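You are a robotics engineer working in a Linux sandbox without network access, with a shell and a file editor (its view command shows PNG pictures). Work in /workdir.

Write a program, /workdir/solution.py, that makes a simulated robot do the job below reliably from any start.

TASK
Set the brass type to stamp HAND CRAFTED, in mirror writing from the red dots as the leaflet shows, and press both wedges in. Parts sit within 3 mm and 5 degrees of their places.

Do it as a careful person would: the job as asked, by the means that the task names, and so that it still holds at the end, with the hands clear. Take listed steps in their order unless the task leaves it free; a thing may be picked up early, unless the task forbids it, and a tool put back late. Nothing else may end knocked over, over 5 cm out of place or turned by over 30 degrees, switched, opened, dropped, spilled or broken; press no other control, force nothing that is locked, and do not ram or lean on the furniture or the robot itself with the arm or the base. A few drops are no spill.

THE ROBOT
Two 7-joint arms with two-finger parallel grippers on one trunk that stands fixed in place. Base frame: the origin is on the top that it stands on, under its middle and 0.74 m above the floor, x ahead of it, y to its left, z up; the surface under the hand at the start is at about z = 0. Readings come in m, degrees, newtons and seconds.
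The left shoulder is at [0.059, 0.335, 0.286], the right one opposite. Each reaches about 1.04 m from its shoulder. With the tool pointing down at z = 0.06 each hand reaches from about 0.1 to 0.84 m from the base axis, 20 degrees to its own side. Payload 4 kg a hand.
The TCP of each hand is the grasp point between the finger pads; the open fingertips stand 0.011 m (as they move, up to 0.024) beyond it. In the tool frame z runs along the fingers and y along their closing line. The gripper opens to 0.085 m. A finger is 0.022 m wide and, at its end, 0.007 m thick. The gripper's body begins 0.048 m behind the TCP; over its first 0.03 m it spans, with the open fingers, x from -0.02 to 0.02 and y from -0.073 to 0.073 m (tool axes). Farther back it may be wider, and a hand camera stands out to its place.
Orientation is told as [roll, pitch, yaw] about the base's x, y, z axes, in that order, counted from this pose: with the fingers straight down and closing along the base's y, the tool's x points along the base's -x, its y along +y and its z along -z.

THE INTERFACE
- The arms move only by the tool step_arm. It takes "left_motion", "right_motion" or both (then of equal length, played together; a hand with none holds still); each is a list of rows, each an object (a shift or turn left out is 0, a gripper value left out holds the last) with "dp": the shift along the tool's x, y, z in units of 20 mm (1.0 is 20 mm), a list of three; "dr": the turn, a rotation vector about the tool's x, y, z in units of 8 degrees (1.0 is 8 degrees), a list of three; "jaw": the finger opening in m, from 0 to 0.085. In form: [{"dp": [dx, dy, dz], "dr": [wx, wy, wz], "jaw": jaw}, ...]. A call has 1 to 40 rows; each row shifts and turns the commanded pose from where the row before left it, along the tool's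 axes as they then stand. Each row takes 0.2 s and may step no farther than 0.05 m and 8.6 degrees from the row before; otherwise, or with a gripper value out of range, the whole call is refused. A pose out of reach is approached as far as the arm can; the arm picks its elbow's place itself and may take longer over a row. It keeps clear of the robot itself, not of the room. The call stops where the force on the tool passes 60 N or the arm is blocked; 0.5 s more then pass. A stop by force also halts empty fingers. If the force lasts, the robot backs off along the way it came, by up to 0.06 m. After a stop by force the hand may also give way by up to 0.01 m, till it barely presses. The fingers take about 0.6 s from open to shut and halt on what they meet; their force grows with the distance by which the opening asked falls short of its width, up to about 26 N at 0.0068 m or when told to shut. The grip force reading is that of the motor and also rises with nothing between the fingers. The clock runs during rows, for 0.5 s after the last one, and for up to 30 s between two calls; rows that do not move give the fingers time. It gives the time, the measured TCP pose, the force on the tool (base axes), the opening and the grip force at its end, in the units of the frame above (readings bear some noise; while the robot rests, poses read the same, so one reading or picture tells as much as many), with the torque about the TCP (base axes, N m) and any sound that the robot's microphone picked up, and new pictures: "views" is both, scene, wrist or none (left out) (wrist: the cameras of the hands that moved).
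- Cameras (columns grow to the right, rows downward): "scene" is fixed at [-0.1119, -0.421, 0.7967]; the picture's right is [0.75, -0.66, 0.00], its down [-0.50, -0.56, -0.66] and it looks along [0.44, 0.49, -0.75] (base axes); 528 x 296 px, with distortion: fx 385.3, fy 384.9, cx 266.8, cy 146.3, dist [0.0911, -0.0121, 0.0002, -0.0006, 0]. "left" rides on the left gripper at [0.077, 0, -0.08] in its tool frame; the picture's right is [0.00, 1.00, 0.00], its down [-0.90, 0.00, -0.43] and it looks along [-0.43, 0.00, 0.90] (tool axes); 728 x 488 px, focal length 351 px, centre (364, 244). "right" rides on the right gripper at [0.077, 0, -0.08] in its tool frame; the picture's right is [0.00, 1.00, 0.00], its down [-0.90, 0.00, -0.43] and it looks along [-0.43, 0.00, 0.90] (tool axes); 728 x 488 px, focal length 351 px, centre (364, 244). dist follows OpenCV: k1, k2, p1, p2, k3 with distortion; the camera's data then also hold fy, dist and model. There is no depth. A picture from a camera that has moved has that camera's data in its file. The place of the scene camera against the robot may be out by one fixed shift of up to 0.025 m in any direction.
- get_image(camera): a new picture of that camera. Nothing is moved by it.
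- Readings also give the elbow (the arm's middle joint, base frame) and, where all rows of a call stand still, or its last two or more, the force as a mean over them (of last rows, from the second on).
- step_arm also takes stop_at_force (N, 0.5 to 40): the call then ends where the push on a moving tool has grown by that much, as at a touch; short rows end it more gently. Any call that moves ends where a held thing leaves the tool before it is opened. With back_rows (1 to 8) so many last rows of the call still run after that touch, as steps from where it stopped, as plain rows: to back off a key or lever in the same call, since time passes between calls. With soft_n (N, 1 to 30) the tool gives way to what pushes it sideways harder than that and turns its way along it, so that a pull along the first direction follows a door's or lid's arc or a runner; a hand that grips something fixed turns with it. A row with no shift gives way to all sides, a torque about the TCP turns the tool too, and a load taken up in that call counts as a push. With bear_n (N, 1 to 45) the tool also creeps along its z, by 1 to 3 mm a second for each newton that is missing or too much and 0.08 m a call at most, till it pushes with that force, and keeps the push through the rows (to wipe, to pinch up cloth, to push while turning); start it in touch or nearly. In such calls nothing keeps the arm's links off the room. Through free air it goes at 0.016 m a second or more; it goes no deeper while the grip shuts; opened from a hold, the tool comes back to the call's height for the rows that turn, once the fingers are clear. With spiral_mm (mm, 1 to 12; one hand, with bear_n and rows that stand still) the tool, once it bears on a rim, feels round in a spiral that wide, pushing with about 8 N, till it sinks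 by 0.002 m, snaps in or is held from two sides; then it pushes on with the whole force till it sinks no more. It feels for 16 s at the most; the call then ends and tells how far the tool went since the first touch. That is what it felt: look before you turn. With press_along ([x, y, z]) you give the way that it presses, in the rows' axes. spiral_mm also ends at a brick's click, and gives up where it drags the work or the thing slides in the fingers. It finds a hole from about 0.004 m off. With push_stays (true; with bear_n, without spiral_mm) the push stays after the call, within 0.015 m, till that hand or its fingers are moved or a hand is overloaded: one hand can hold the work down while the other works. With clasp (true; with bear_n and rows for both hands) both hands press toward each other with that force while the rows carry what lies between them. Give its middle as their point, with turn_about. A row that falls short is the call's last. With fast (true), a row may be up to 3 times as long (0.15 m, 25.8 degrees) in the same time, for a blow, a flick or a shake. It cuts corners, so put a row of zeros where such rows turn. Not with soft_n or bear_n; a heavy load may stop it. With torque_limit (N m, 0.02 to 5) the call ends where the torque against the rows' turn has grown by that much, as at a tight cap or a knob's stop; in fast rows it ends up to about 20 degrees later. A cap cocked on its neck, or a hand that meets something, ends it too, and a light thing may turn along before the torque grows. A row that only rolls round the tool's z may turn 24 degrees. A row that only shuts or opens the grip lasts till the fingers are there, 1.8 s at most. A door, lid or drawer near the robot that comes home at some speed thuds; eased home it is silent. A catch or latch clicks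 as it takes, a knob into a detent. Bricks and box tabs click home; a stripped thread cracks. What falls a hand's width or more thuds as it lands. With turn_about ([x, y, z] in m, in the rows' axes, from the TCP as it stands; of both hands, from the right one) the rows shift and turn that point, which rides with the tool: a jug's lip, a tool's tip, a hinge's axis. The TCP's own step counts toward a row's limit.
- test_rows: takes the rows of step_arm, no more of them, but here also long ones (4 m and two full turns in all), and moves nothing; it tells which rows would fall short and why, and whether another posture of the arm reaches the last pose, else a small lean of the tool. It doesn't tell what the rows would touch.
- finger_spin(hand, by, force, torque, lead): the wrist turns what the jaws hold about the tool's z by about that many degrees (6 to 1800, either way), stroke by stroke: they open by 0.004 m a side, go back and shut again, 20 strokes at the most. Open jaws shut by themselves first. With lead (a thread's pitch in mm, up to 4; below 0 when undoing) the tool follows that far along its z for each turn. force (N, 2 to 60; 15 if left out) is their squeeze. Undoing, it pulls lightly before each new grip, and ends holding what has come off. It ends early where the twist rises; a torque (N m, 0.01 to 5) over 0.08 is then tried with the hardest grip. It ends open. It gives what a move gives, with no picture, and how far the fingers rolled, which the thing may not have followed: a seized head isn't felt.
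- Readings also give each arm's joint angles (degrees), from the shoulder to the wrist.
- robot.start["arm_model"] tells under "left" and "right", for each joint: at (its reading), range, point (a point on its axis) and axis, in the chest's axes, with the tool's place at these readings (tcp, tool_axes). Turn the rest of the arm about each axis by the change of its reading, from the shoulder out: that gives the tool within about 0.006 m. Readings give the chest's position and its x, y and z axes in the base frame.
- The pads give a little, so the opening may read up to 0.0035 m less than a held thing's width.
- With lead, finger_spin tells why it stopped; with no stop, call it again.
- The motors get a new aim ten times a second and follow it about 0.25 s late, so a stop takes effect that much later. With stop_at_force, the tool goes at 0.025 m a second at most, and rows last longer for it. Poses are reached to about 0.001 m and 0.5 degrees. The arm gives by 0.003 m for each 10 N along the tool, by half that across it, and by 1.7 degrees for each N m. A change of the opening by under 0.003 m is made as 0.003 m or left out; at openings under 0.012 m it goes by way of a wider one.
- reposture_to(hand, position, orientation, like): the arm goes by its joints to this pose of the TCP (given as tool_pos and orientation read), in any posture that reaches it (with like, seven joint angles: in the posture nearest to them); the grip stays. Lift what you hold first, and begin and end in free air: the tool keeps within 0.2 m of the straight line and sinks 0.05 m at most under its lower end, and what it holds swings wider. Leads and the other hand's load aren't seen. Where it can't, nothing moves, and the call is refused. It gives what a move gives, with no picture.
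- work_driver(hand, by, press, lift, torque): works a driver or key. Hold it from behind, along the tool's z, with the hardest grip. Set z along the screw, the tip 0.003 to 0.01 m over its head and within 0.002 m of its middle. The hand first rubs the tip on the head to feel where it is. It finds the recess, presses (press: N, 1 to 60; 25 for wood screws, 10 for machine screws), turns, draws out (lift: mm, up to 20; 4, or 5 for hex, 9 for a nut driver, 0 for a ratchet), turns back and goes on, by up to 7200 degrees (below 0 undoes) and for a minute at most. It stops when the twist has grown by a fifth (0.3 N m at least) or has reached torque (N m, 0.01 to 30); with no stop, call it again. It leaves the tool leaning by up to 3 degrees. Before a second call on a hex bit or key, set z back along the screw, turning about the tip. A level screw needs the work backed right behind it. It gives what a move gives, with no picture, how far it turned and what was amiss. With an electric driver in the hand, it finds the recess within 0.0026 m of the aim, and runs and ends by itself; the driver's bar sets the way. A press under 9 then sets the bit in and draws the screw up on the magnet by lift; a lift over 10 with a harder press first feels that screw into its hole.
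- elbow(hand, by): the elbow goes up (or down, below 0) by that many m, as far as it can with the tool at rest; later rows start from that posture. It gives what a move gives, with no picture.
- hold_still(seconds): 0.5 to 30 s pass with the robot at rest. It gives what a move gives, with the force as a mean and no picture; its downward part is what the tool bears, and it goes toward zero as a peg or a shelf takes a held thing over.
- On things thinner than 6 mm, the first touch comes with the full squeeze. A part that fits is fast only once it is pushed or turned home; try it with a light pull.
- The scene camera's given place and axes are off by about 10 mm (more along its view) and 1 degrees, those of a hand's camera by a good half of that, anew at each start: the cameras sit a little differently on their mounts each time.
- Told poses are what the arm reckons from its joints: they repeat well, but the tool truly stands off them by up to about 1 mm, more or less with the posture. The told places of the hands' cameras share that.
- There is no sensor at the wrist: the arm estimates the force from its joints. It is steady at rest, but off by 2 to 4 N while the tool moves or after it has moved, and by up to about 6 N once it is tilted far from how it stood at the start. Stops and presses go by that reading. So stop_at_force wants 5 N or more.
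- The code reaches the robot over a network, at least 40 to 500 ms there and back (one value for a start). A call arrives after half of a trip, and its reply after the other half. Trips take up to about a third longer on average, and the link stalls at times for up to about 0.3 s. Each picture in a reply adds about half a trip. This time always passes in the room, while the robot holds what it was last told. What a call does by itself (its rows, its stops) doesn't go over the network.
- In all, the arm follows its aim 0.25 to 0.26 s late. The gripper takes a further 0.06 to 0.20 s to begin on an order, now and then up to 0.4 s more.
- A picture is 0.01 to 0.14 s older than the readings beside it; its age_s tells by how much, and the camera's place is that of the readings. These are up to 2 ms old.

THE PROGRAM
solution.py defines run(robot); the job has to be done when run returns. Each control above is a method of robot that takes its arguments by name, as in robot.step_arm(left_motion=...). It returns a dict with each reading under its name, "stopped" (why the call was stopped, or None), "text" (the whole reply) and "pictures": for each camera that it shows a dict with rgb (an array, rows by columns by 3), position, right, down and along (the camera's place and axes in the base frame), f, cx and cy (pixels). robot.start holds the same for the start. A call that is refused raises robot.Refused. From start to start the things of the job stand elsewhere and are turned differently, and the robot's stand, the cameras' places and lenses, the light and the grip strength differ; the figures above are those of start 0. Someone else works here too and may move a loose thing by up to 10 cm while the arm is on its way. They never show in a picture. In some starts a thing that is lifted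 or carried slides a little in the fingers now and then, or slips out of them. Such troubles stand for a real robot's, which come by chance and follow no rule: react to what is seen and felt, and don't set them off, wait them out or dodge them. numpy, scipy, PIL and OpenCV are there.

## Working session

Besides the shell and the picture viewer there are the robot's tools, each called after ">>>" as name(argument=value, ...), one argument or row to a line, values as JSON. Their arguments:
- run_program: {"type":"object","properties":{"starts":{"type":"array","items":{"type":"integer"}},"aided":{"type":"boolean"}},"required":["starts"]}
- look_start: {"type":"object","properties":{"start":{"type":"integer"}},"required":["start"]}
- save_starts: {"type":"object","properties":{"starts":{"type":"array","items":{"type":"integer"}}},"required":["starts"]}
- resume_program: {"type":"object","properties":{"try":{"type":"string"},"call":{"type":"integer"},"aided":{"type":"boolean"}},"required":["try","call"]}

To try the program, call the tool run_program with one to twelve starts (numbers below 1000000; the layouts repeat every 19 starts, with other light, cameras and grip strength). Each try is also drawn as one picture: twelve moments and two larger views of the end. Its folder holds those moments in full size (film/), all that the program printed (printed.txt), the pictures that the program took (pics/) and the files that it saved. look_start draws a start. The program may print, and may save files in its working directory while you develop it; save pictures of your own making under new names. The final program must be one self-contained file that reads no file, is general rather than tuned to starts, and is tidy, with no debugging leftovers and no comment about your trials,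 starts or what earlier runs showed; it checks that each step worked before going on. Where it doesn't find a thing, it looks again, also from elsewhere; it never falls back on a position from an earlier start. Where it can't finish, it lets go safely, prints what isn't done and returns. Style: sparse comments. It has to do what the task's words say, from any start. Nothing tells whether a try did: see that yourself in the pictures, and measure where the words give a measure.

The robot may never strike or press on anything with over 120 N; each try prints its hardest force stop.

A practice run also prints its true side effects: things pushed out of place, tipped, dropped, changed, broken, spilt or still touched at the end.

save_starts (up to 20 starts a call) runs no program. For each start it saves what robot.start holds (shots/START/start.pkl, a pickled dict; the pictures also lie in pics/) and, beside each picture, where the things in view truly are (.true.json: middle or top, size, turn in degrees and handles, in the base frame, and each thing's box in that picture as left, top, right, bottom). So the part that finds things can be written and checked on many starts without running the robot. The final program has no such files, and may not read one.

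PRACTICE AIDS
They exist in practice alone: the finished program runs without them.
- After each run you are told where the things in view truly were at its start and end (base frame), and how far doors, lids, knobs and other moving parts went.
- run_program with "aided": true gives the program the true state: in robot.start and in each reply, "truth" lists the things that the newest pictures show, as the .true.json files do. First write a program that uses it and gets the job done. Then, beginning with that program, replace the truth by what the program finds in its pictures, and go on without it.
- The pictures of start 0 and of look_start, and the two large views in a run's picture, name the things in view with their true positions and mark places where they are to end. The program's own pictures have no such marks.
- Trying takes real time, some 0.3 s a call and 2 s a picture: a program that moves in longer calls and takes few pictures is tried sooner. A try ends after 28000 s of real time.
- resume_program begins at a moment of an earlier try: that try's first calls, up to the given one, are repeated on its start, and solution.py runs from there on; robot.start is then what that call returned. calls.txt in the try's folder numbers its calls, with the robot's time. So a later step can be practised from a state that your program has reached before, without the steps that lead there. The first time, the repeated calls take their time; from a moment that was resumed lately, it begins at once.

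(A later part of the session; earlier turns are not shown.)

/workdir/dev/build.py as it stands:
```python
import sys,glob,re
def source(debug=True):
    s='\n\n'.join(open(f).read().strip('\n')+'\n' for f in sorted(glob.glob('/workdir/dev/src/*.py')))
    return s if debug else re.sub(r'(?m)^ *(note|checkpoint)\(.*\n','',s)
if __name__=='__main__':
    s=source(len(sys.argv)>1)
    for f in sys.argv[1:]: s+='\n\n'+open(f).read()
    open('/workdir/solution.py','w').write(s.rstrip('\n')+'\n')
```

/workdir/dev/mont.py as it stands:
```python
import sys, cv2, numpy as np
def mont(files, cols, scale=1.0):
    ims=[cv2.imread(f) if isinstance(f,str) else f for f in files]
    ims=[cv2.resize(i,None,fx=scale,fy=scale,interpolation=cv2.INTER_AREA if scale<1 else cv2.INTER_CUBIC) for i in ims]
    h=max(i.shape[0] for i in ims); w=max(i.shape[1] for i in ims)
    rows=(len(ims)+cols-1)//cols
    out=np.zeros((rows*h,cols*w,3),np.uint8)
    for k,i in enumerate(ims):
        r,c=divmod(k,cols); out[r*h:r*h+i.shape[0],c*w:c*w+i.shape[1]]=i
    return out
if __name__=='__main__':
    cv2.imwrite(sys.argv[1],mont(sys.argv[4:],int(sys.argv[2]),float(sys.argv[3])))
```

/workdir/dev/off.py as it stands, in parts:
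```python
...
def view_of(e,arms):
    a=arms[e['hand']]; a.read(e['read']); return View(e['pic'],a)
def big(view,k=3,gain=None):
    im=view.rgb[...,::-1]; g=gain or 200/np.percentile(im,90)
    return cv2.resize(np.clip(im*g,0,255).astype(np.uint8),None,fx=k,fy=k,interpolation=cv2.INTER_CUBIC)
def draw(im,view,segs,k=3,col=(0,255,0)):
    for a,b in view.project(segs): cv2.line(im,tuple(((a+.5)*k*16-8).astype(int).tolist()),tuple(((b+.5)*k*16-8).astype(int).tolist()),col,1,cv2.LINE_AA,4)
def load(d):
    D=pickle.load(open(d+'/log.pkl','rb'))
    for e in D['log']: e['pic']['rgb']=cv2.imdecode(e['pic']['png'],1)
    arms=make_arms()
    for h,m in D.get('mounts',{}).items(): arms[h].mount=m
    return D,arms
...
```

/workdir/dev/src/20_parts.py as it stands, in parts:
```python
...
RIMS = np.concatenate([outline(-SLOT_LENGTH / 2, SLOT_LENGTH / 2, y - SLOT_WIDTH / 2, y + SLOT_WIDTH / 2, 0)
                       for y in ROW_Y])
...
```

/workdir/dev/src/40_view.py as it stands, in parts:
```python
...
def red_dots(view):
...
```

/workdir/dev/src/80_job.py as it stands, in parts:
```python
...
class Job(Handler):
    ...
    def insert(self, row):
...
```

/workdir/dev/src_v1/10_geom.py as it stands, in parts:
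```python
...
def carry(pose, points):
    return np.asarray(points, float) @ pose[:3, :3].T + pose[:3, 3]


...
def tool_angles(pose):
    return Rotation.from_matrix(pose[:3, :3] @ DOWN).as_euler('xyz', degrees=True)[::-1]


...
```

View /workdir/runs/016_start1/film.png

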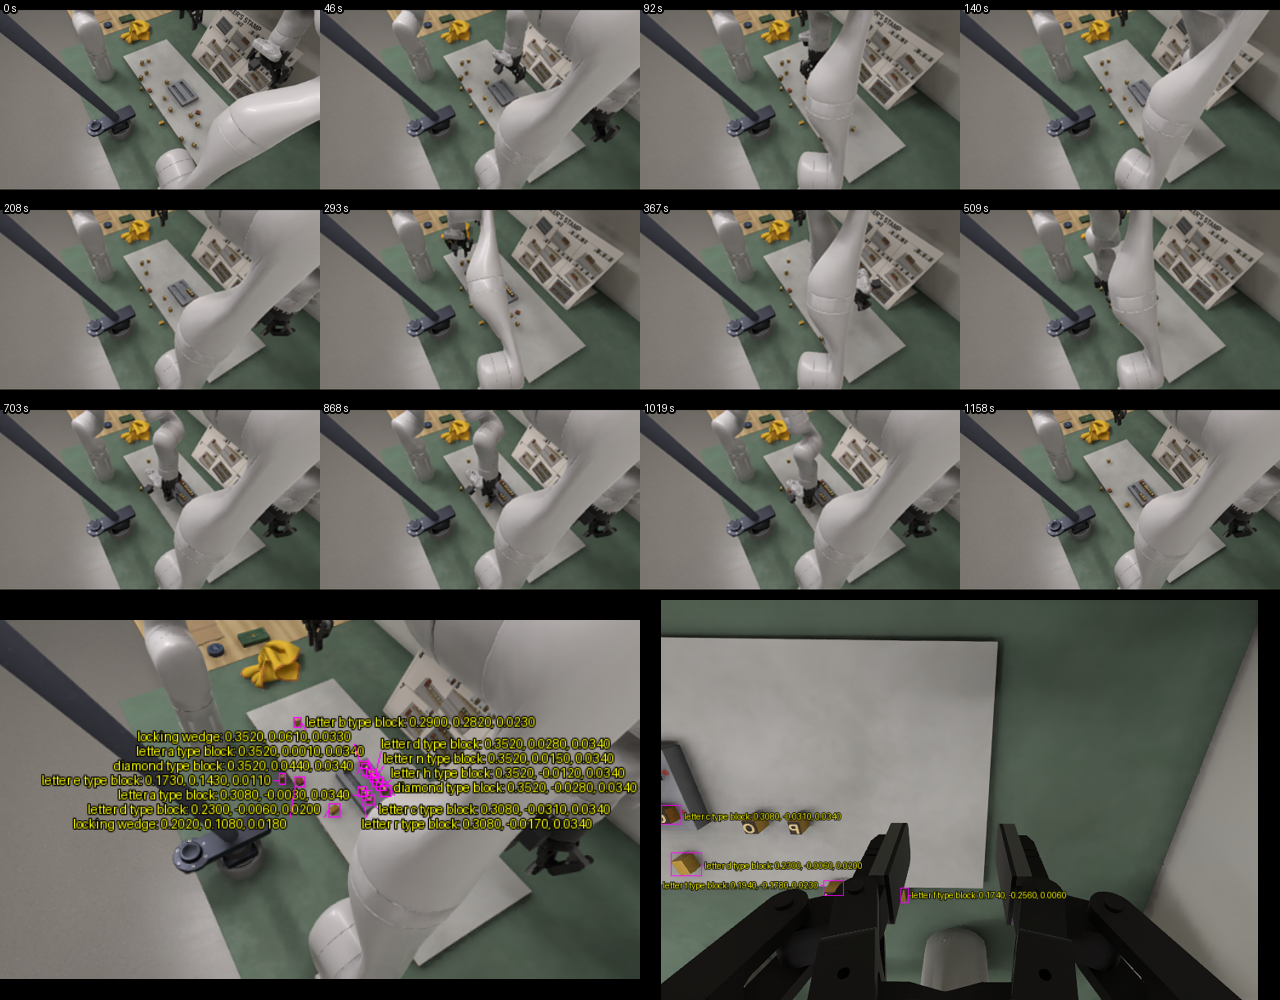

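```bash
cd /workdir && awk '$1>=520 && $1<=912' runs/016_start3/dbg.txt | cut -c1-150 | head -120
```

```text
520 ---- t 957.2 [7, 4] 1 cpu 81
523 study brass [180.6  64.2  18.2] [-0.9  0.5  0. ] fit 0.85 0.35
523 inspected T ('brass', array([180.6,  64.2,  18.2]), array([-0.9,  0.5,  0. ]), 0.85)
534 ---- t 987.3 [7, 4] 1 cpu 85
537 study brass [379.3  83.7  18.2] [-0.9 -0.3  0. ] fit 0.83 0.33
537 inspected T ('brass', array([379.3,  83.7,  18.2]), array([-0.9, -0.3,  0. ]), 0.83)
542 TROUBLE there is no clear way for the left arm
542 ---- t 1004.7 [7, 4] 1 cpu 91
552 study brass [379.1  64.2  18.2] [-0.8 -0.6  0. ] fit 0.85 0.35
552 inspected T ('brass', array([379.1,  64.2,  18.2]), array([-0.8, -0.6,  0. ]), 0.85)
557 TROUBLE there is no clear way for the left arm
557 ---- t 1031.0 [7, 4] 1 cpu 97
566 study brass [380.1  64.2  18.2] [-0.8 -0.6  0. ] fit 0.88 0.38
566 inspected T ('brass', array([380.1,  64.2,  18.2]), array([-0.8, -0.6,  0. ]), 0.88)
571 TROUBLE there is no clear way for the left arm
571 ---- t 1055.8 [7, 4] 1 cpu 103
580 study brass [379.1  64.   18.2] [-0.5 -0.9  0. ] fit 0.83 0.33
580 inspected T ('brass', array([379.1,  64. ,  18.2]), array([-0.5, -0.9,  0. ]), 0.83)
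585 TROUBLE there is no clear way for the left arm
585 ---- t 1080.3 [7, 4] 1 cpu 109
594 study brass [379.4  63.9  18.2] [-0.1 -1.   0. ] fit 0.75 0.28
594 inspected T ('brass', array([379.4,  63.9,  18.2]), array([-0.1, -1. ,  0. ]), 0.75)
599 TROUBLE there is no clear way for the left arm
599 ---- t 1106.8 [7, 4] 1 cpu 116
608 study brass [379.8  64.7  18.2] [-0.5 -0.9  0. ] fit 0.82 0.32
608 inspected T ('brass', array([379.8,  64.7,  18.2]), array([-0.5, -0.9,  0. ]), 0.82)
623 ---- t 1151.1 [7, 4] 1 cpu 120
630 inspected T ('T', array([358.8, 223.1,  23. ]), array([0., 0., 1.]), 0.98)
637 grip T [0.9 0.4 0. ] 0.88
637 holder [0. 0. 0.] 0.0
637 TROUBLE the holder is not where it was
637 ---- t 1178.5 [7, 4] 1 cpu 121
653 inspected T ('T', array([299.6, -56.3,  23. ]), array([0., 0., 1.]), 0.97)
660 grip T [ 1.   0.4 -0. ] 0.88
660 holder [0. 0. 0.] 0.0
660 TROUBLE the holder is not where it was
660 ---- t 1217.5 [7, 4] 1 cpu 124
678 inspected T ('T', array([298.9, -55.4,  23. ]), array([0., 0., 1.]), 0.96)
685 grip T [ 0.9  0.2 -0. ] 0.89
685 holder [0. 0. 0.] 0.0
685 TROUBLE the holder is not where it was
685 ---- t 1255.0 [7, 4] 1 cpu 127
703 inspected T ('T', array([298.6, -56.1,  23. ]), array([0., 0., 1.]), 0.98)
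710 grip T [ 0.5  0.4 -0. ] 0.88
710 holder [0. 0. 0.] 0.0
710 TROUBLE the holder is not where it was
710 ---- t 1294.2 [7, 4] 1 cpu 131
722 inspected T ('T', array([298.9, -55.5,  23. ]), array([0., 0., 1.]), 0.96)
731 grip T [ 0.7  0.3 -0. ] 0.93
731 holder [0. 0. 0.] 0.0
731 TROUBLE the holder is not where it was
731 ---- t 1327.3 [7, 4] 1 cpu 133
749 inspected T ('T', array([299.1, -55.9,  23. ]), array([0., 0., 1.]), 0.96)
756 grip T [ 1.1  0.3 -0. ] 0.88
756 holder [0. 0. 0.] 0.0
756 TROUBLE the holder is not where it was
756 ---- t 1372.5 [7, 4] 1 cpu 137
774 inspected T ('T', array([299.6, -55.1,  23. ]), array([0., 0., 1.]), 0.97)
781 grip T [-0.5 -0.  -0. ] 0.92
781 holder [-0.3 -0.8  0. ] 0.86
783 down -0.4 [-1.   0.9  7.3]
785 slid -0.5 [1.  2.4 0. ]
789 holder [ 0.1 -0.1  0. ] 0.87
789 set T 0.98 [0.2 0.1 0. ] 0.6
789 ---- t 1427.4 [7, 5] 1 cpu 141
792 inspected E ('E', array([345.7, -88.9,  23. ]), array([0., 0., 1.]), 0.96)
803 grip E [ 0.5  0.2 -0. ] 0.89
803 holder [-0.1  0.   0. ] 0.78
805 down -0.3 [0.1 0.8 6. ]
808 slid -1.3 [0.9 5.7 1.6]
812 holder [-0.   0.2  0. ] 0.8
812 set E 0.96 [ 0.3 -0.   0. ] 0.3
812 ---- t 1466.6 [7, 6] 1 cpu 142
818 inspected D ('D', array([189.4, 201.4,  23. ]), array([0., 0., 1.]), 0.98)
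825 grip D [ 0.6  0.2 -0. ] 0.92
825 holder [-0.  -1.7  0. ] 0.83
827 down 0.3 [0.  0.3 3.4]
829 slid -0.7 [-0.8  5.5 -2.4]
833 holder [ 0.2 -0.   0. ] 0.88
833 set D 0.98 [ 0.1 -0.2  0. ] 0.5
833 ---- t 1502.2 [7, 7] 1 cpu 143
836 study wedge [270.2 240.3  18. ] [-1.  -0.2  0. ] fit 0.74 0.57
836 inspected wedge ('wedge', array([270.2, 240.3,  18. ]), array([-1. , -0.2,  0. ]), 0.74)
843 REFUSED it found no way there; nothing moved
852 ---- t 1536.6 [7, 7] 1 cpu 147
859 study wedge [280.  224.6  22.5] [0. 0. 1.] fit 0.85 0.62
859 inspected wedge ('wedge', array([280. , 224.6,  22.5]), array([0., 0., 1.]), 0.85)
866 grip wedge [0.2 0.  0. ] 0.62
866 holder [-0.4  0.1  0. ] 0.77
868 down 1.1 [-0.4  1.4 -1.1]
872 holder [0. 0. 0.] 0.0
872 TROUBLE the holder is not where it was
872 ---- t 1567.5 [7, 7] 1 cpu 148
909 TROUBLE the holder is not to be seen
909 ---- t 1638.1 [7, 7] 1 cpu 154
```

```bash
cd /workdir && cat dev/src/40_view.py dev/off.py
```

```text
# ---------------------------------------------------------------- pictures

class View:
    """A picture of a hand camera with the pose that it was taken from."""

    def __init__(self, picture, arm):
        self.arm, self.tool, self.opening = arm, arm.pose, arm.opening
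        self.focal, self.centre = picture['f'], np.array([picture['cx'], picture['cy']]) - 0.5
        self.rgb = cv2.GaussianBlur(np.asarray(picture['rgb'], np.float32), (0, 0), 0.6)
        self.grey, self.root = cv2.cvtColor(self.rgb, cv2.COLOR_RGB2GRAY), np.sqrt(self.rgb + 4)
        self.size = np.array(self.rgb.shape[1::-1])
        self.mount(arm.mount)

    def mount(self, mount):
        self.camera = self.tool @ mount
        self.eye, self.to_camera = self.camera[:3, 3], inverse(self.camera)
        self.fingers = self.hidden = self.cover([carry(self.tool, corners(*box)) for box in finger_boxes(self.opening)], 2)

    def balance(self, white):
        red, green, blue = (self.rgb * white.mean() / white).transpose(2, 0, 1)
        self.warmth = (red - blue) / (red + blue + 10)
        self.redness = (red - green) / (red + green + 10)

    def project(self, points):
        seen = carry(self.to_camera, points)
        return seen[..., :2] / np.maximum(seen[..., 2:], 5) * self.focal + self.centre

    def on_level(self, pixels, z):
        flat = (np.asarray(pixels, float) - self.centre) / self.focal
        rays = np.concatenate([flat, np.ones_like(flat[..., :1])], -1) @ self.camera[:3, :3].T
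        return self.eye + rays * (z - self.eye[2]) / np.minimum(rays[..., 2:], -0.05)

    def scale(self, point):
        return self.focal / max(carry(self.to_camera, point)[2], 5)

    def slant(self, point):
        """Tangent of the angle from the vertical at which a point is seen."""
        if carry(self.to_camera, point)[2] < 20:
            return np.inf
        return np.linalg.norm((self.eye - point)[:2]) / max(self.eye[2] - point[2], 1)

    def gap(self, a, b):
        return np.linalg.norm(self.on_level(self.project(a), b[2]) - b)

    def sample(self, image, pixels):
        grid = np.asarray(pixels, np.float32).reshape(-1, pixels.shape[-2], 2)
        values = cv2.remap(image, grid, None, cv2.INTER_LINEAR, borderMode=cv2.BORDER_REPLICATE)
        return values.reshape(pixels.shape[:-1] + image.shape[2:])

    def cover(self, bodies, margin):
        """Mask of the pixels that these convex bodies take up."""
        mask = np.zeros(self.rgb.shape[:2], np.uint8)
        for points in bodies:
            fill_hull(mask, self.project(points), 1)
        return cv2.dilate(mask, np.ones((2 * margin + 1,) * 2, np.uint8)) > 0

    def shows(self, pixels):
        spots = np.round(pixels).astype(int)
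        inside = ((spots >= 1) & (spots < self.size - 1)).all(-1)
        spots = np.clip(spots, 0, self.size - 1)
        return inside & ~self.hidden[spots[..., 1], spots[..., 0]]

    def trace(self, pose, edges, reach, spacing=11, rising=False):
        """Looks for the picture's edges beside the model's: model points, their pixels, normals, tries."""
        ends = self.project(carry(pose, edges))
        runs = ends[:, 1] - ends[:, 0]
        lengths = np.linalg.norm(runs, axis=1)
        counts = np.where(lengths > 7, np.clip(np.round(lengths / spacing), 1, 20), 0).astype(int)
        owner = np.repeat(np.arange(len(edges)), counts)
        parts = ((np.arange(len(owner)) - (np.cumsum(counts) - counts)[owner] + 0.5) / counts[owner])[:, None]
        points = edges[owner, 0] * (1 - parts) + edges[owner, 1] * parts
        along = runs[owner] / lengths[owner, None]
        normals = along[:, ::-1] * (-1, 1)
        middles = self.project(carry(pose, points))
        offsets = np.arange(-reach - 2, reach + 2.1, 0.5)
        grid = (middles[:, None, None] + offsets[:, None, None] * normals[:, None, None]
                + np.linspace(-0.3, 0.3, 5)[:, None] * spacing * along[:, None, None])
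        keep = self.shows(grid[:, np.abs(offsets) <= 1.5]).all((1, 2))
        if not keep.any():
            return points[keep], middles[keep], normals[keep], 0
        points, middles, normals, grid = points[keep], middles[keep], normals[keep], grid[keep]
        profile = self.sample(self.root, grid).mean(2)
        change = profile[:, 2:] - profile[:, :-2]
        slope = np.maximum(change.sum(2), 0) / np.sqrt(3) if rising else np.linalg.norm(change, axis=2)
        offsets = offsets[1:-1]
        peak = (slope[:, 1:-1] >= slope[:, 2:]) & (slope[:, 1:-1] >= slope[:, :-2])
        best = 1 + (slope[:, 1:-1] * peak * np.exp(-0.5 * (offsets[1:-1] / reach) ** 2)).argmax(1)
        before, top, after = (slope[np.arange(len(best)), best + k] for k in (-1, 0, 1))
        found = (top > 0.2) & (top >= before) & (top >= after)
        offset = offsets[best] + 0.25 * (after - before) / np.maximum(2 * top - before - after, 1e-6)
        return points[found], (middles + offset[:, None] * normals)[found], normals[found], len(found)


def fill_hull(mask, pixels, value):
    hull = cv2.convexHull(np.round(np.clip(pixels, -3000, 3000) * 8).astype(np.int32))
    cv2.fillConvexPoly(mask, hull, value, shift=3)


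def fit_edges(tracer, pose, spread, reaches, axes=np.eye(4)):
    """Moves a pose until the model's edges lie on the pictures'. Returns it and the share that do."""
    start, back = inverse(axes) @ pose, axes
    step = np.zeros(6)
    for reach in reaches:
        marks = tracer(back @ nudged(start, step), reach)
        tries = sum(mark[-1] for mark in marks)
        if sum(len(mark[1]) for mark in marks) < 5:
            return pose, 0.0

        def misses(x):
            trial = back @ nudged(start, x)
            return np.concatenate([((view.project(carry(trial, points)) - pixels) * normals).sum(1)
                                   for view, points, pixels, normals, _ in marks])

        step = adjust(misses, spread, start=step)
    return back @ nudged(start, step), np.sum(np.exp(-misses(step) ** 2)) / tries


def holder_tracer(view):
    def tracer(pose, reach):
        marks = [(view, *view.trace(pose, RIMS, reach, rising=True))]
        if reach <= 3:
            marks.append((view, *view.trace(pose, HOLDER.seen_edges(carry(inverse(pose), view.eye)), reach)))
        return marks
    return tracer


def red_dots(view):
    red, green, blue = view.rgb.transpose(2, 0, 1)
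    mask = (red > 1.9 * green + 5) & (red > 1.9 * blue + 5)
    count, _, stats, middles = cv2.connectedComponentsWithStats(mask.astype(np.uint8))
    dots = []
    for area, middle in zip(stats[1:, cv2.CC_STAT_AREA], middles[1:]):
        place = view.on_level(middle, HOLDER_TOP)
        if 5 < area / view.scale(place) ** 2 < 40:
            dots.append(place)
    return dots


def find_holder(view, contents=()):
    """The holder's pose from its two dots and its slots, or None."""
    best, best_share = None, 0.6
    for a, b in itertools.permutations(red_dots(view), 2):
        if abs(np.linalg.norm(a - b) / (ROW_Y[0] - ROW_Y[1]) - 1) < 0.15:
            axes = turn(Z * (heading(a - b) - 90))
            pose = frame((a + b) / 2 - axes @ DOTS.mean(0), axes)
            view.hidden = view.fingers | view.cover([carry(pose, hull) for hull in contents], 5)
            pose, share = fit_edges(holder_tracer(view), pose, (5, 5, 6, 1, 1, 3), (7, 5, 3, 2))
            view.hidden = view.fingers
            if share > best_share and view.shows(view.project(carry(pose, RIMS.mean(1)))).mean() > 0.6:
                best, best_share = pose, share
    return best


def level_holder(pose):
    return frame(np.r_[pose[:2, 3], HOLDER_TOP], turn(Z * heading(pose[:, 0])))


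def calibrate(sightings, holder):
    """The camera's true mount and the holder's pose, from the holder as seen from several sides."""
    marks = HOLDER.points[HOLDER.points[:, 2] == 0] * 0.7

    def misses(x):
        mount, true = nudged(CAMERA_MOUNT, x[:6]), carry(nudged(holder, x[6:]), marks)
        return np.ravel([carry(tool @ mount @ seen, marks) - true for tool, seen in sightings])

    x = adjust(misses, (8, 8, 12, 1, 1, 1, 20, 20, 0, 0, 0, 5), rounds=8)
    return nudged(CAMERA_MOUNT, x[:6]), nudged(holder, x[6:]), np.abs(misses(x)).mean()

# offline helpers
import sys,pickle,glob,time,types,json
sys.path.insert(0,'/workdir/dev')
from build import source
from mont import mont
exec(compile(source(),'sol','exec'))
exec(open('/workdir/dev/rec.py').read())
def note(*a): pass
def checkpoint(job): pass
np.set_printoptions(suppress=True,linewidth=220,precision=2)
class FakeRobot:
    class Refused(Exception): pass
    def __init__(s,n=0): s.start=pickle.load(open(f'/workdir/shots/{n%19}/start.pkl','rb'))
def make_arms(n=0):
    r=FakeRobot(n); return {h:Arm(r,h) for h in('left','right')}
def view_of(e,arms):
    a=arms[e['hand']]; a.read(e['read']); return View(e['pic'],a)
def big(view,k=3,gain=None):
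    im=view.rgb[...,::-1]; g=gain or 200/np.percentile(im,90)
    return cv2.resize(np.clip(im*g,0,255).astype(np.uint8),None,fx=k,fy=k,interpolation=cv2.INTER_CUBIC)
def draw(im,view,segs,k=3,col=(0,255,0)):
    for a,b in view.project(segs): cv2.line(im,tuple(((a+.5)*k*16-8).astype(int).tolist()),tuple(((b+.5)*k*16-8).astype(int).tolist()),col,1,cv2.LINE_AA,4)
def load(d):
    D=pickle.load(open(d+'/log.pkl','rb'))
    for e in D['log']: e['pic']['rgb']=cv2.imdecode(e['pic']['png'],1)
    arms=make_arms()
    for h,m in D.get('mounts',{}).items(): arms[h].mount=m
    return D,arms
def last_run(): return sorted(glob.glob('/workdir/runs/*'))[-1]
```

```bash
cd /workdir && cat > dev/t15.py <<'E'
import sys; sys.path.insert(0,'/workdir/dev')
from off import *
D,arms=load('runs/016_start3')
ims=[]
for e in D['log']:
    if e['n'] in (637,660,872,880,886,890) or 873<e['n']<886:
        v=view_of(e,arms); im=big(v,1)
        H=D['holder']; draw(im,v,carry(H,RIMS),1)
        cv2.putText(im,str(e['n']),(5,20),0,.7,(0,0,255),2); ims.append(im)
        print(e['n'],e['hand'],v.opening,v.tool[:3,3],tool_angles(v.tool),len(red_dots(v)),np.array(red_dots(v)).round())
print(D['holder'])
cv2.imwrite('m.png',np.vstack([np.hstack(ims[i:i+2]) for i in range(0,min(len(ims)//2*2,6),2)]))
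E
python3 dev/t15.py
```

```text
637 left 16.0 [258.   83.6  99. ] [90.2 -0.1  0. ] 2 [[302.   6.  32.]
 [258.   6.  32.]]
660 left 16.0 [257.6  82.1  99.2] [90.   0.   0.1] 2 [[302.   6.  32.]
 [258.   6.  32.]]
872 right 22.599999999999998 [257.9 115.7  98.4] [-89.9   0.1  -0. ] 1 [[482. -15.  32.]]
878 left 85.0 [329.6 -79.1 187.5] [89.9  0.2  0. ] 10 [[ 506. -148.   32.]
 [ 467. -148.   32.]
 [ 479.   -6.   32.]
 [ 511.    3.   32.]
 [ 301.    7.   32.]
 [ 632.  110.   32.]
 [ 254.  120.   32.]
 [ 637.  131.   32.]
 [ 643.  152.   32.]
 [ 493.  176.   32.]]
880 left 85.0 [330.   20.9 187.5] [89.9  0.2  0. ] 4 [[511. -10.  32.]
 [479.  -8.  32.]
 [302.   7.  32.]
 [252. 114.  32.]]
882 left 85.0 [ 314.8 -177.   187.3] [75.3  0.1 -0.1] 8 [[ 467. -148.   32.]
 [ 511. -135.   32.]
 [ 257.    8.   32.]
 [ 302.    8.   32.]
 [ 642.  -48.   32.]
 [ 646.  -33.   32.]
 [ 650.  -17.   32.]
 [ 516.   16.   32.]]
884 left 85.0 [250.2 -59.1 187.1] [89.9  0.2 -0.2] 4 [[481.  -7.  32.]
 [302.   7.  32.]
 [258.   7.  32.]
 [264. 119.  32.]]
886 left 85.0 [399.7 -58.7 187.5] [89.9  0.   0. ] 7 [[ 496. -151.   32.]
 [ 467. -147.   32.]
 [ 583. -112.   32.]
 [ 586.  -98.   32.]
 [ 589.  -84.   32.]
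 [ 593.  -69.   32.]
 [ 502.    1.   32.]]
[[ -0.01   1.     0.   279.73]
 [ -1.    -0.01   0.    63.4 ]
 [  0.     0.     1.    32.  ]
 [  0.     0.     0.     1.  ]]
```

View /workdir/m.png

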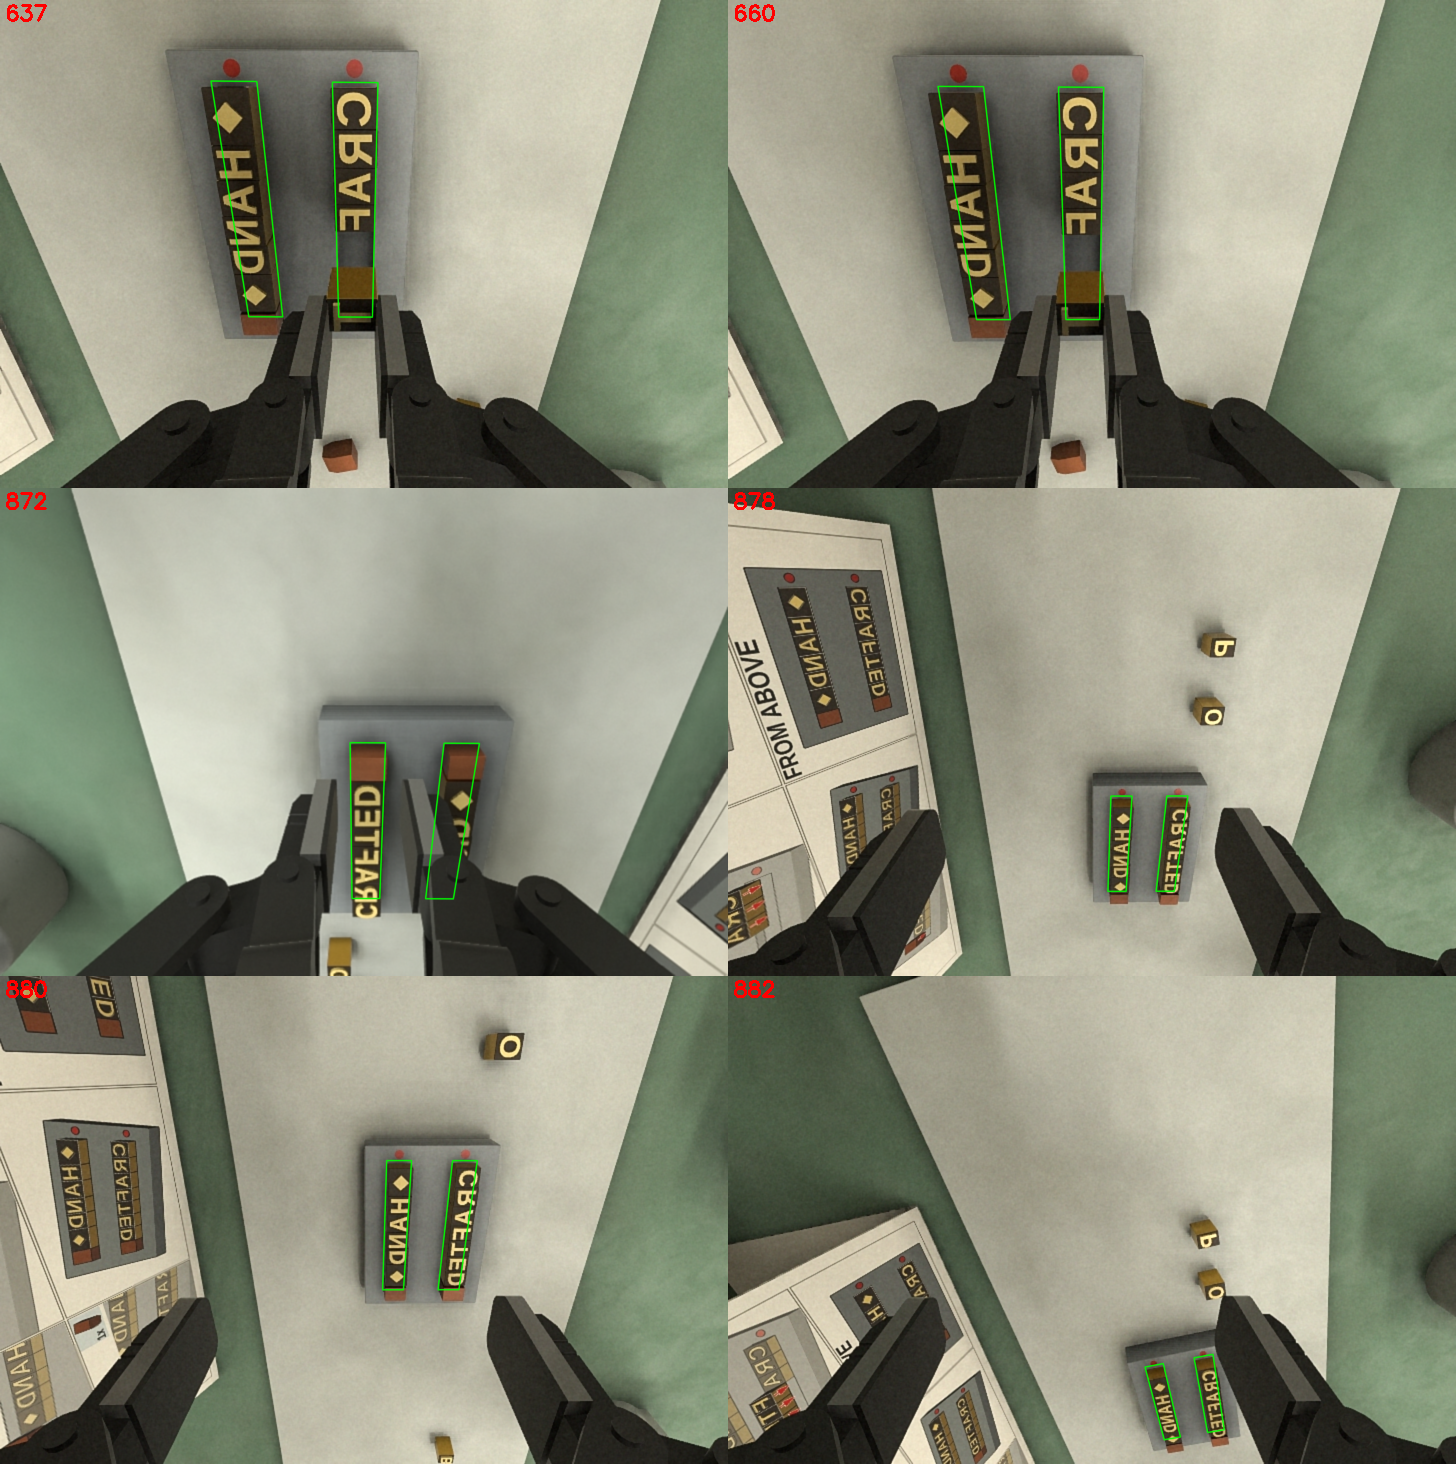

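```bash
cd /workdir && sed -n 535,552p runs/016_start3/trace.txt | cut -c1-150; sed -n 121,135p runs/016_start3/trace.txt | cut -c1-150; cat dev/t8.py dev/ed.py
```

```text
535 990.2 repo l [343.4  62.5  95.8] [ 0  0 30] q [ 42  29  -2 114   2  38 105] o 22.6 F [-2  0 -1]   
536 991.2 step l [343.3  62.5  95.7] [ 0  0 30] q [ 42  29  -2 114   2  38 105] o 40.2 F [-2  0 -1]   
537 992.0 step l [343.3  62.5  95.8] [ 0  0 30] q [ 42  29  -2 114   2  38 105] o 40.2 F [-2  0 -1]   
538 998.4 repo l [364.2  78.3  90.1] [  0 -28  20] q [ 60  30  -1 124  57  34  48] o 40.2 F [0 2 0]   
539 999.6 step l [364.2  78.4  90.1] [  0 -28  20] q [ 60  30  -1 124  57  34  48] o 28.1 F [0 2 0]   
540 1002.4 step l [364.5  78.7  40.1] [  0 -28  20] q [ 64  38   4 126  68  27  35] o 28.1 F [ 0 -1  1]   
541 1003.5 step l [364.6  78.6  40.2] [  0 -28  20] q [ 64  38   4 126  68  27  35] o 16.0 F [-1 -2  1] | letter t [-4.  0. 26.] t89  
542 1004.7 step l [364.5  78.6  90.5] [  0 -28  20] q [ 59  30  -2 124  57  35  48] o 16.0 F [1 1 2] | letter t [-4. -0. 26.] t89  
543 1009.4 repo l [366.4  55.2  90. ] [  0 -28  36] q [ 61  35  -2 113  43  45  47] o 16.0 F [0 0 1] | letter t [-4. -0. 26.] t89  
544 1010.4 step l [366.7  55.4  60.7] [  0 -28  36] q [ 62  39   0 114  46  41  43] o 16.0 F [ 0 -2  0] | letter t [-3. -0. 26.] t89  
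545 1012.0 step l [366.7  55.4  39.9] [  0 -28  36] q [ 63  42   1 115  47  38  40] o 16.0 F [1 2 2] | letter t [-3. -0. 26.] t90  
546 1013.0 step l [366.8  55.1  39.8] [  0 -28  36] q [ 63  42   1 114  47  39  40] o 16.0 F [0 3 9] | letter t [-3.  0. 26.] t90  
547 1014.0 step l [366.7  54.9  39.8] [  0 -28  36] q [ 63  42   1 114  47  39  40] o 16.0 F [2 1 0] | letter t [-3.  0. 26.] t90  
548 1015.0 step l [366.7  54.9  39.8] [  0 -28  36] q [ 63  42   1 114  47  39  40] o 22.6 F [2 0 0]   
549 1016.2 step l [366.6  54.8  91. ] [  0 -28  36] q [ 60  35  -2 113  43  45  47] o 22.6 F [-1  1  2]   
550 1018.4 repo l [376.1  60.7  92.2] [  0 -15  46] q [ 50  33  -1 110  23  42  65] o 22.6 F [-1  2  2]   
551 1019.6 step l [376.1  60.7  92. ] [  0 -15  46] q [ 50  33  -1 110  23  42  65] o 39.8 F [-1  2  2]   
552 1020.4 step l [376.1  60.7  92. ] [  0 -15  46] q [ 50  33  -1 110  23  42  65] o 39.8 F [-1  2  2]   
121 230.7 step r [301.8  50.7 181. ] [ 0  0 90] q [  58   26    1   97    0   57 -147] o 85.0 F [ 0  1 -1]   
122 236.6 repo r [251.2 101.7  80.5] [  0 -15 156] q [ 56  39  -1  98 -20  47 -67] o 85.0 F [-1  1  0]   
123 237.8 step r [250.9 101.7  80.3] [  0 -15 155] q [ 56  39  -1  98 -20  47 -67] o 39.8 F [-1  0  0]   
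124 238.6 step r [250.9 101.7  80.3] [  0 -15 155] q [ 56  39  -1  98 -20  47 -67] o 39.8 F [-1  0  0]   
125 240.4 step r [231.6  88.1  83.8] [  0 -15 155] q [ 56  37  -1 103 -20  44 -68] o 39.8 F [ 1  2 -1]   
126 241.2 step r [231.8  88.1  83.6] [  0 -15 155] q [ 56  37  -1 103 -20  44 -68] o 39.8 F [ 1  2 -1]   
127 246.6 repo r [264.7  77.4  90. ] [  0 -28 145] q [ 60  40  23 104 -51  59 -41] o 39.8 F [ 0  2 -2]   
128 247.6 step r [264.9  77.3  90.9] [  0 -28 145] q [ 60  40  23 104 -51  59 -41] o 27.7 F [ 0  2 -2]   
129 249.6 step r [265.   76.9  60.7] [  0 -28 145] q [ 59  44  21 104 -53  56 -37] o 27.7 F [ 0  2 -1]   
130 250.8 step r [264.9  76.9  60.6] [  0 -28 145] q [ 59  44  21 104 -53  56 -37] o 16.0 F [0 2 0] | letter n [-1. -0. 26.] t90  
131 251.9 step r [264.8  76.9  90.7] [  0 -28 145] q [ 60  40  22 104 -50  59 -41] o 16.0 F [ 1  3 -2] | letter n [-2. -0. 25.] t90  
132 256.4 repo r [232.1 158.8  90.7] [  0 -28 156] q [ 54  45   0  88 -33  57 -58] o 16.0 F [1 1 0] | letter n [-2. -1. 26.] t90  
133 257.6 step r [231.5 158.4  60.4] [  0 -28 156] q [ 54  48  -1  89 -34  54 -55] o 16.0 F [ 0  2 -1] | letter n [-1.  0. 26.] t90  
134 259.2 step r [231.5 158.5  40.2] [  0 -28 156] q [ 54  50  -2  90 -35  52 -54] o 16.0 F [0 1 3] | letter n [-1. -1. 26.] t90  
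135 260.2 step r [231.5 158.5  40.2] [  0 -28 156] q [ 54  50  -1  90 -35  51 -54] o 16.0 F [0 3 0] | letter n [-1. -1. 26.] t90  
import sys,os; sys.path.insert(0,'/workdir/dev')
from off import *
job=restore(FakeRobot(0),'015_start2',104)
print([(p.kind,p.place.round().tolist(),round(p.detail,1)) for p in job.scene.parts]); print(job.scene.board[:3,3])
part=min(job.scene.parts,key=lambda p:np.linalg.norm(p.place-(217,-76,8))); job.doubt=0
g=job.moving_grasp(part); m=g.move; arm=m.arm
print(arm.side,arm.joints,job.other(arm).joints,m.cost,m.joints,m.pose[:3,3],tool_angles(m.pose))
things=job.tall_things(arm,job.other(arm).joints); low=things+job.pillar(arm)+job.scene.ground(10)
pts,rad=hand_balls(arm.opening,100,arm.load)
for k,st in zip(range(3),job.ways(arm,m.joints)):
    print(np.array(st))
    for a,b in zip([arm.joints]+st,st):
        P,L=arm.links(np.linspace(a,b,10)); c=clearances(carry_each(P,pts),rad,low).min(0); d=clearances(L,ARM_RADII,things).min(0)
        print('   ',c.min().round(),c.argmin(),d.min().round(),d.argmin(),P[:,2,3].round(),len(things))
def sub(f,*pairs):
    s=open('/workdir/dev/src/'+f).read()
    for a,b in zip(pairs[::2],pairs[1::2]):
        assert s.count(a)==1,(f,a,s.count(a)); s=s.replace(a,b)
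    open('/workdir/dev/src/'+f,'w').write(s)
def between(f,a,b,new):
    s=open('/workdir/dev/src/'+f).read(); i=s.index(a); j=s.index(b,i) if b else len(s)
    open('/workdir/dev/src/'+f,'w').write(s[:i]+new+s[j:])
```

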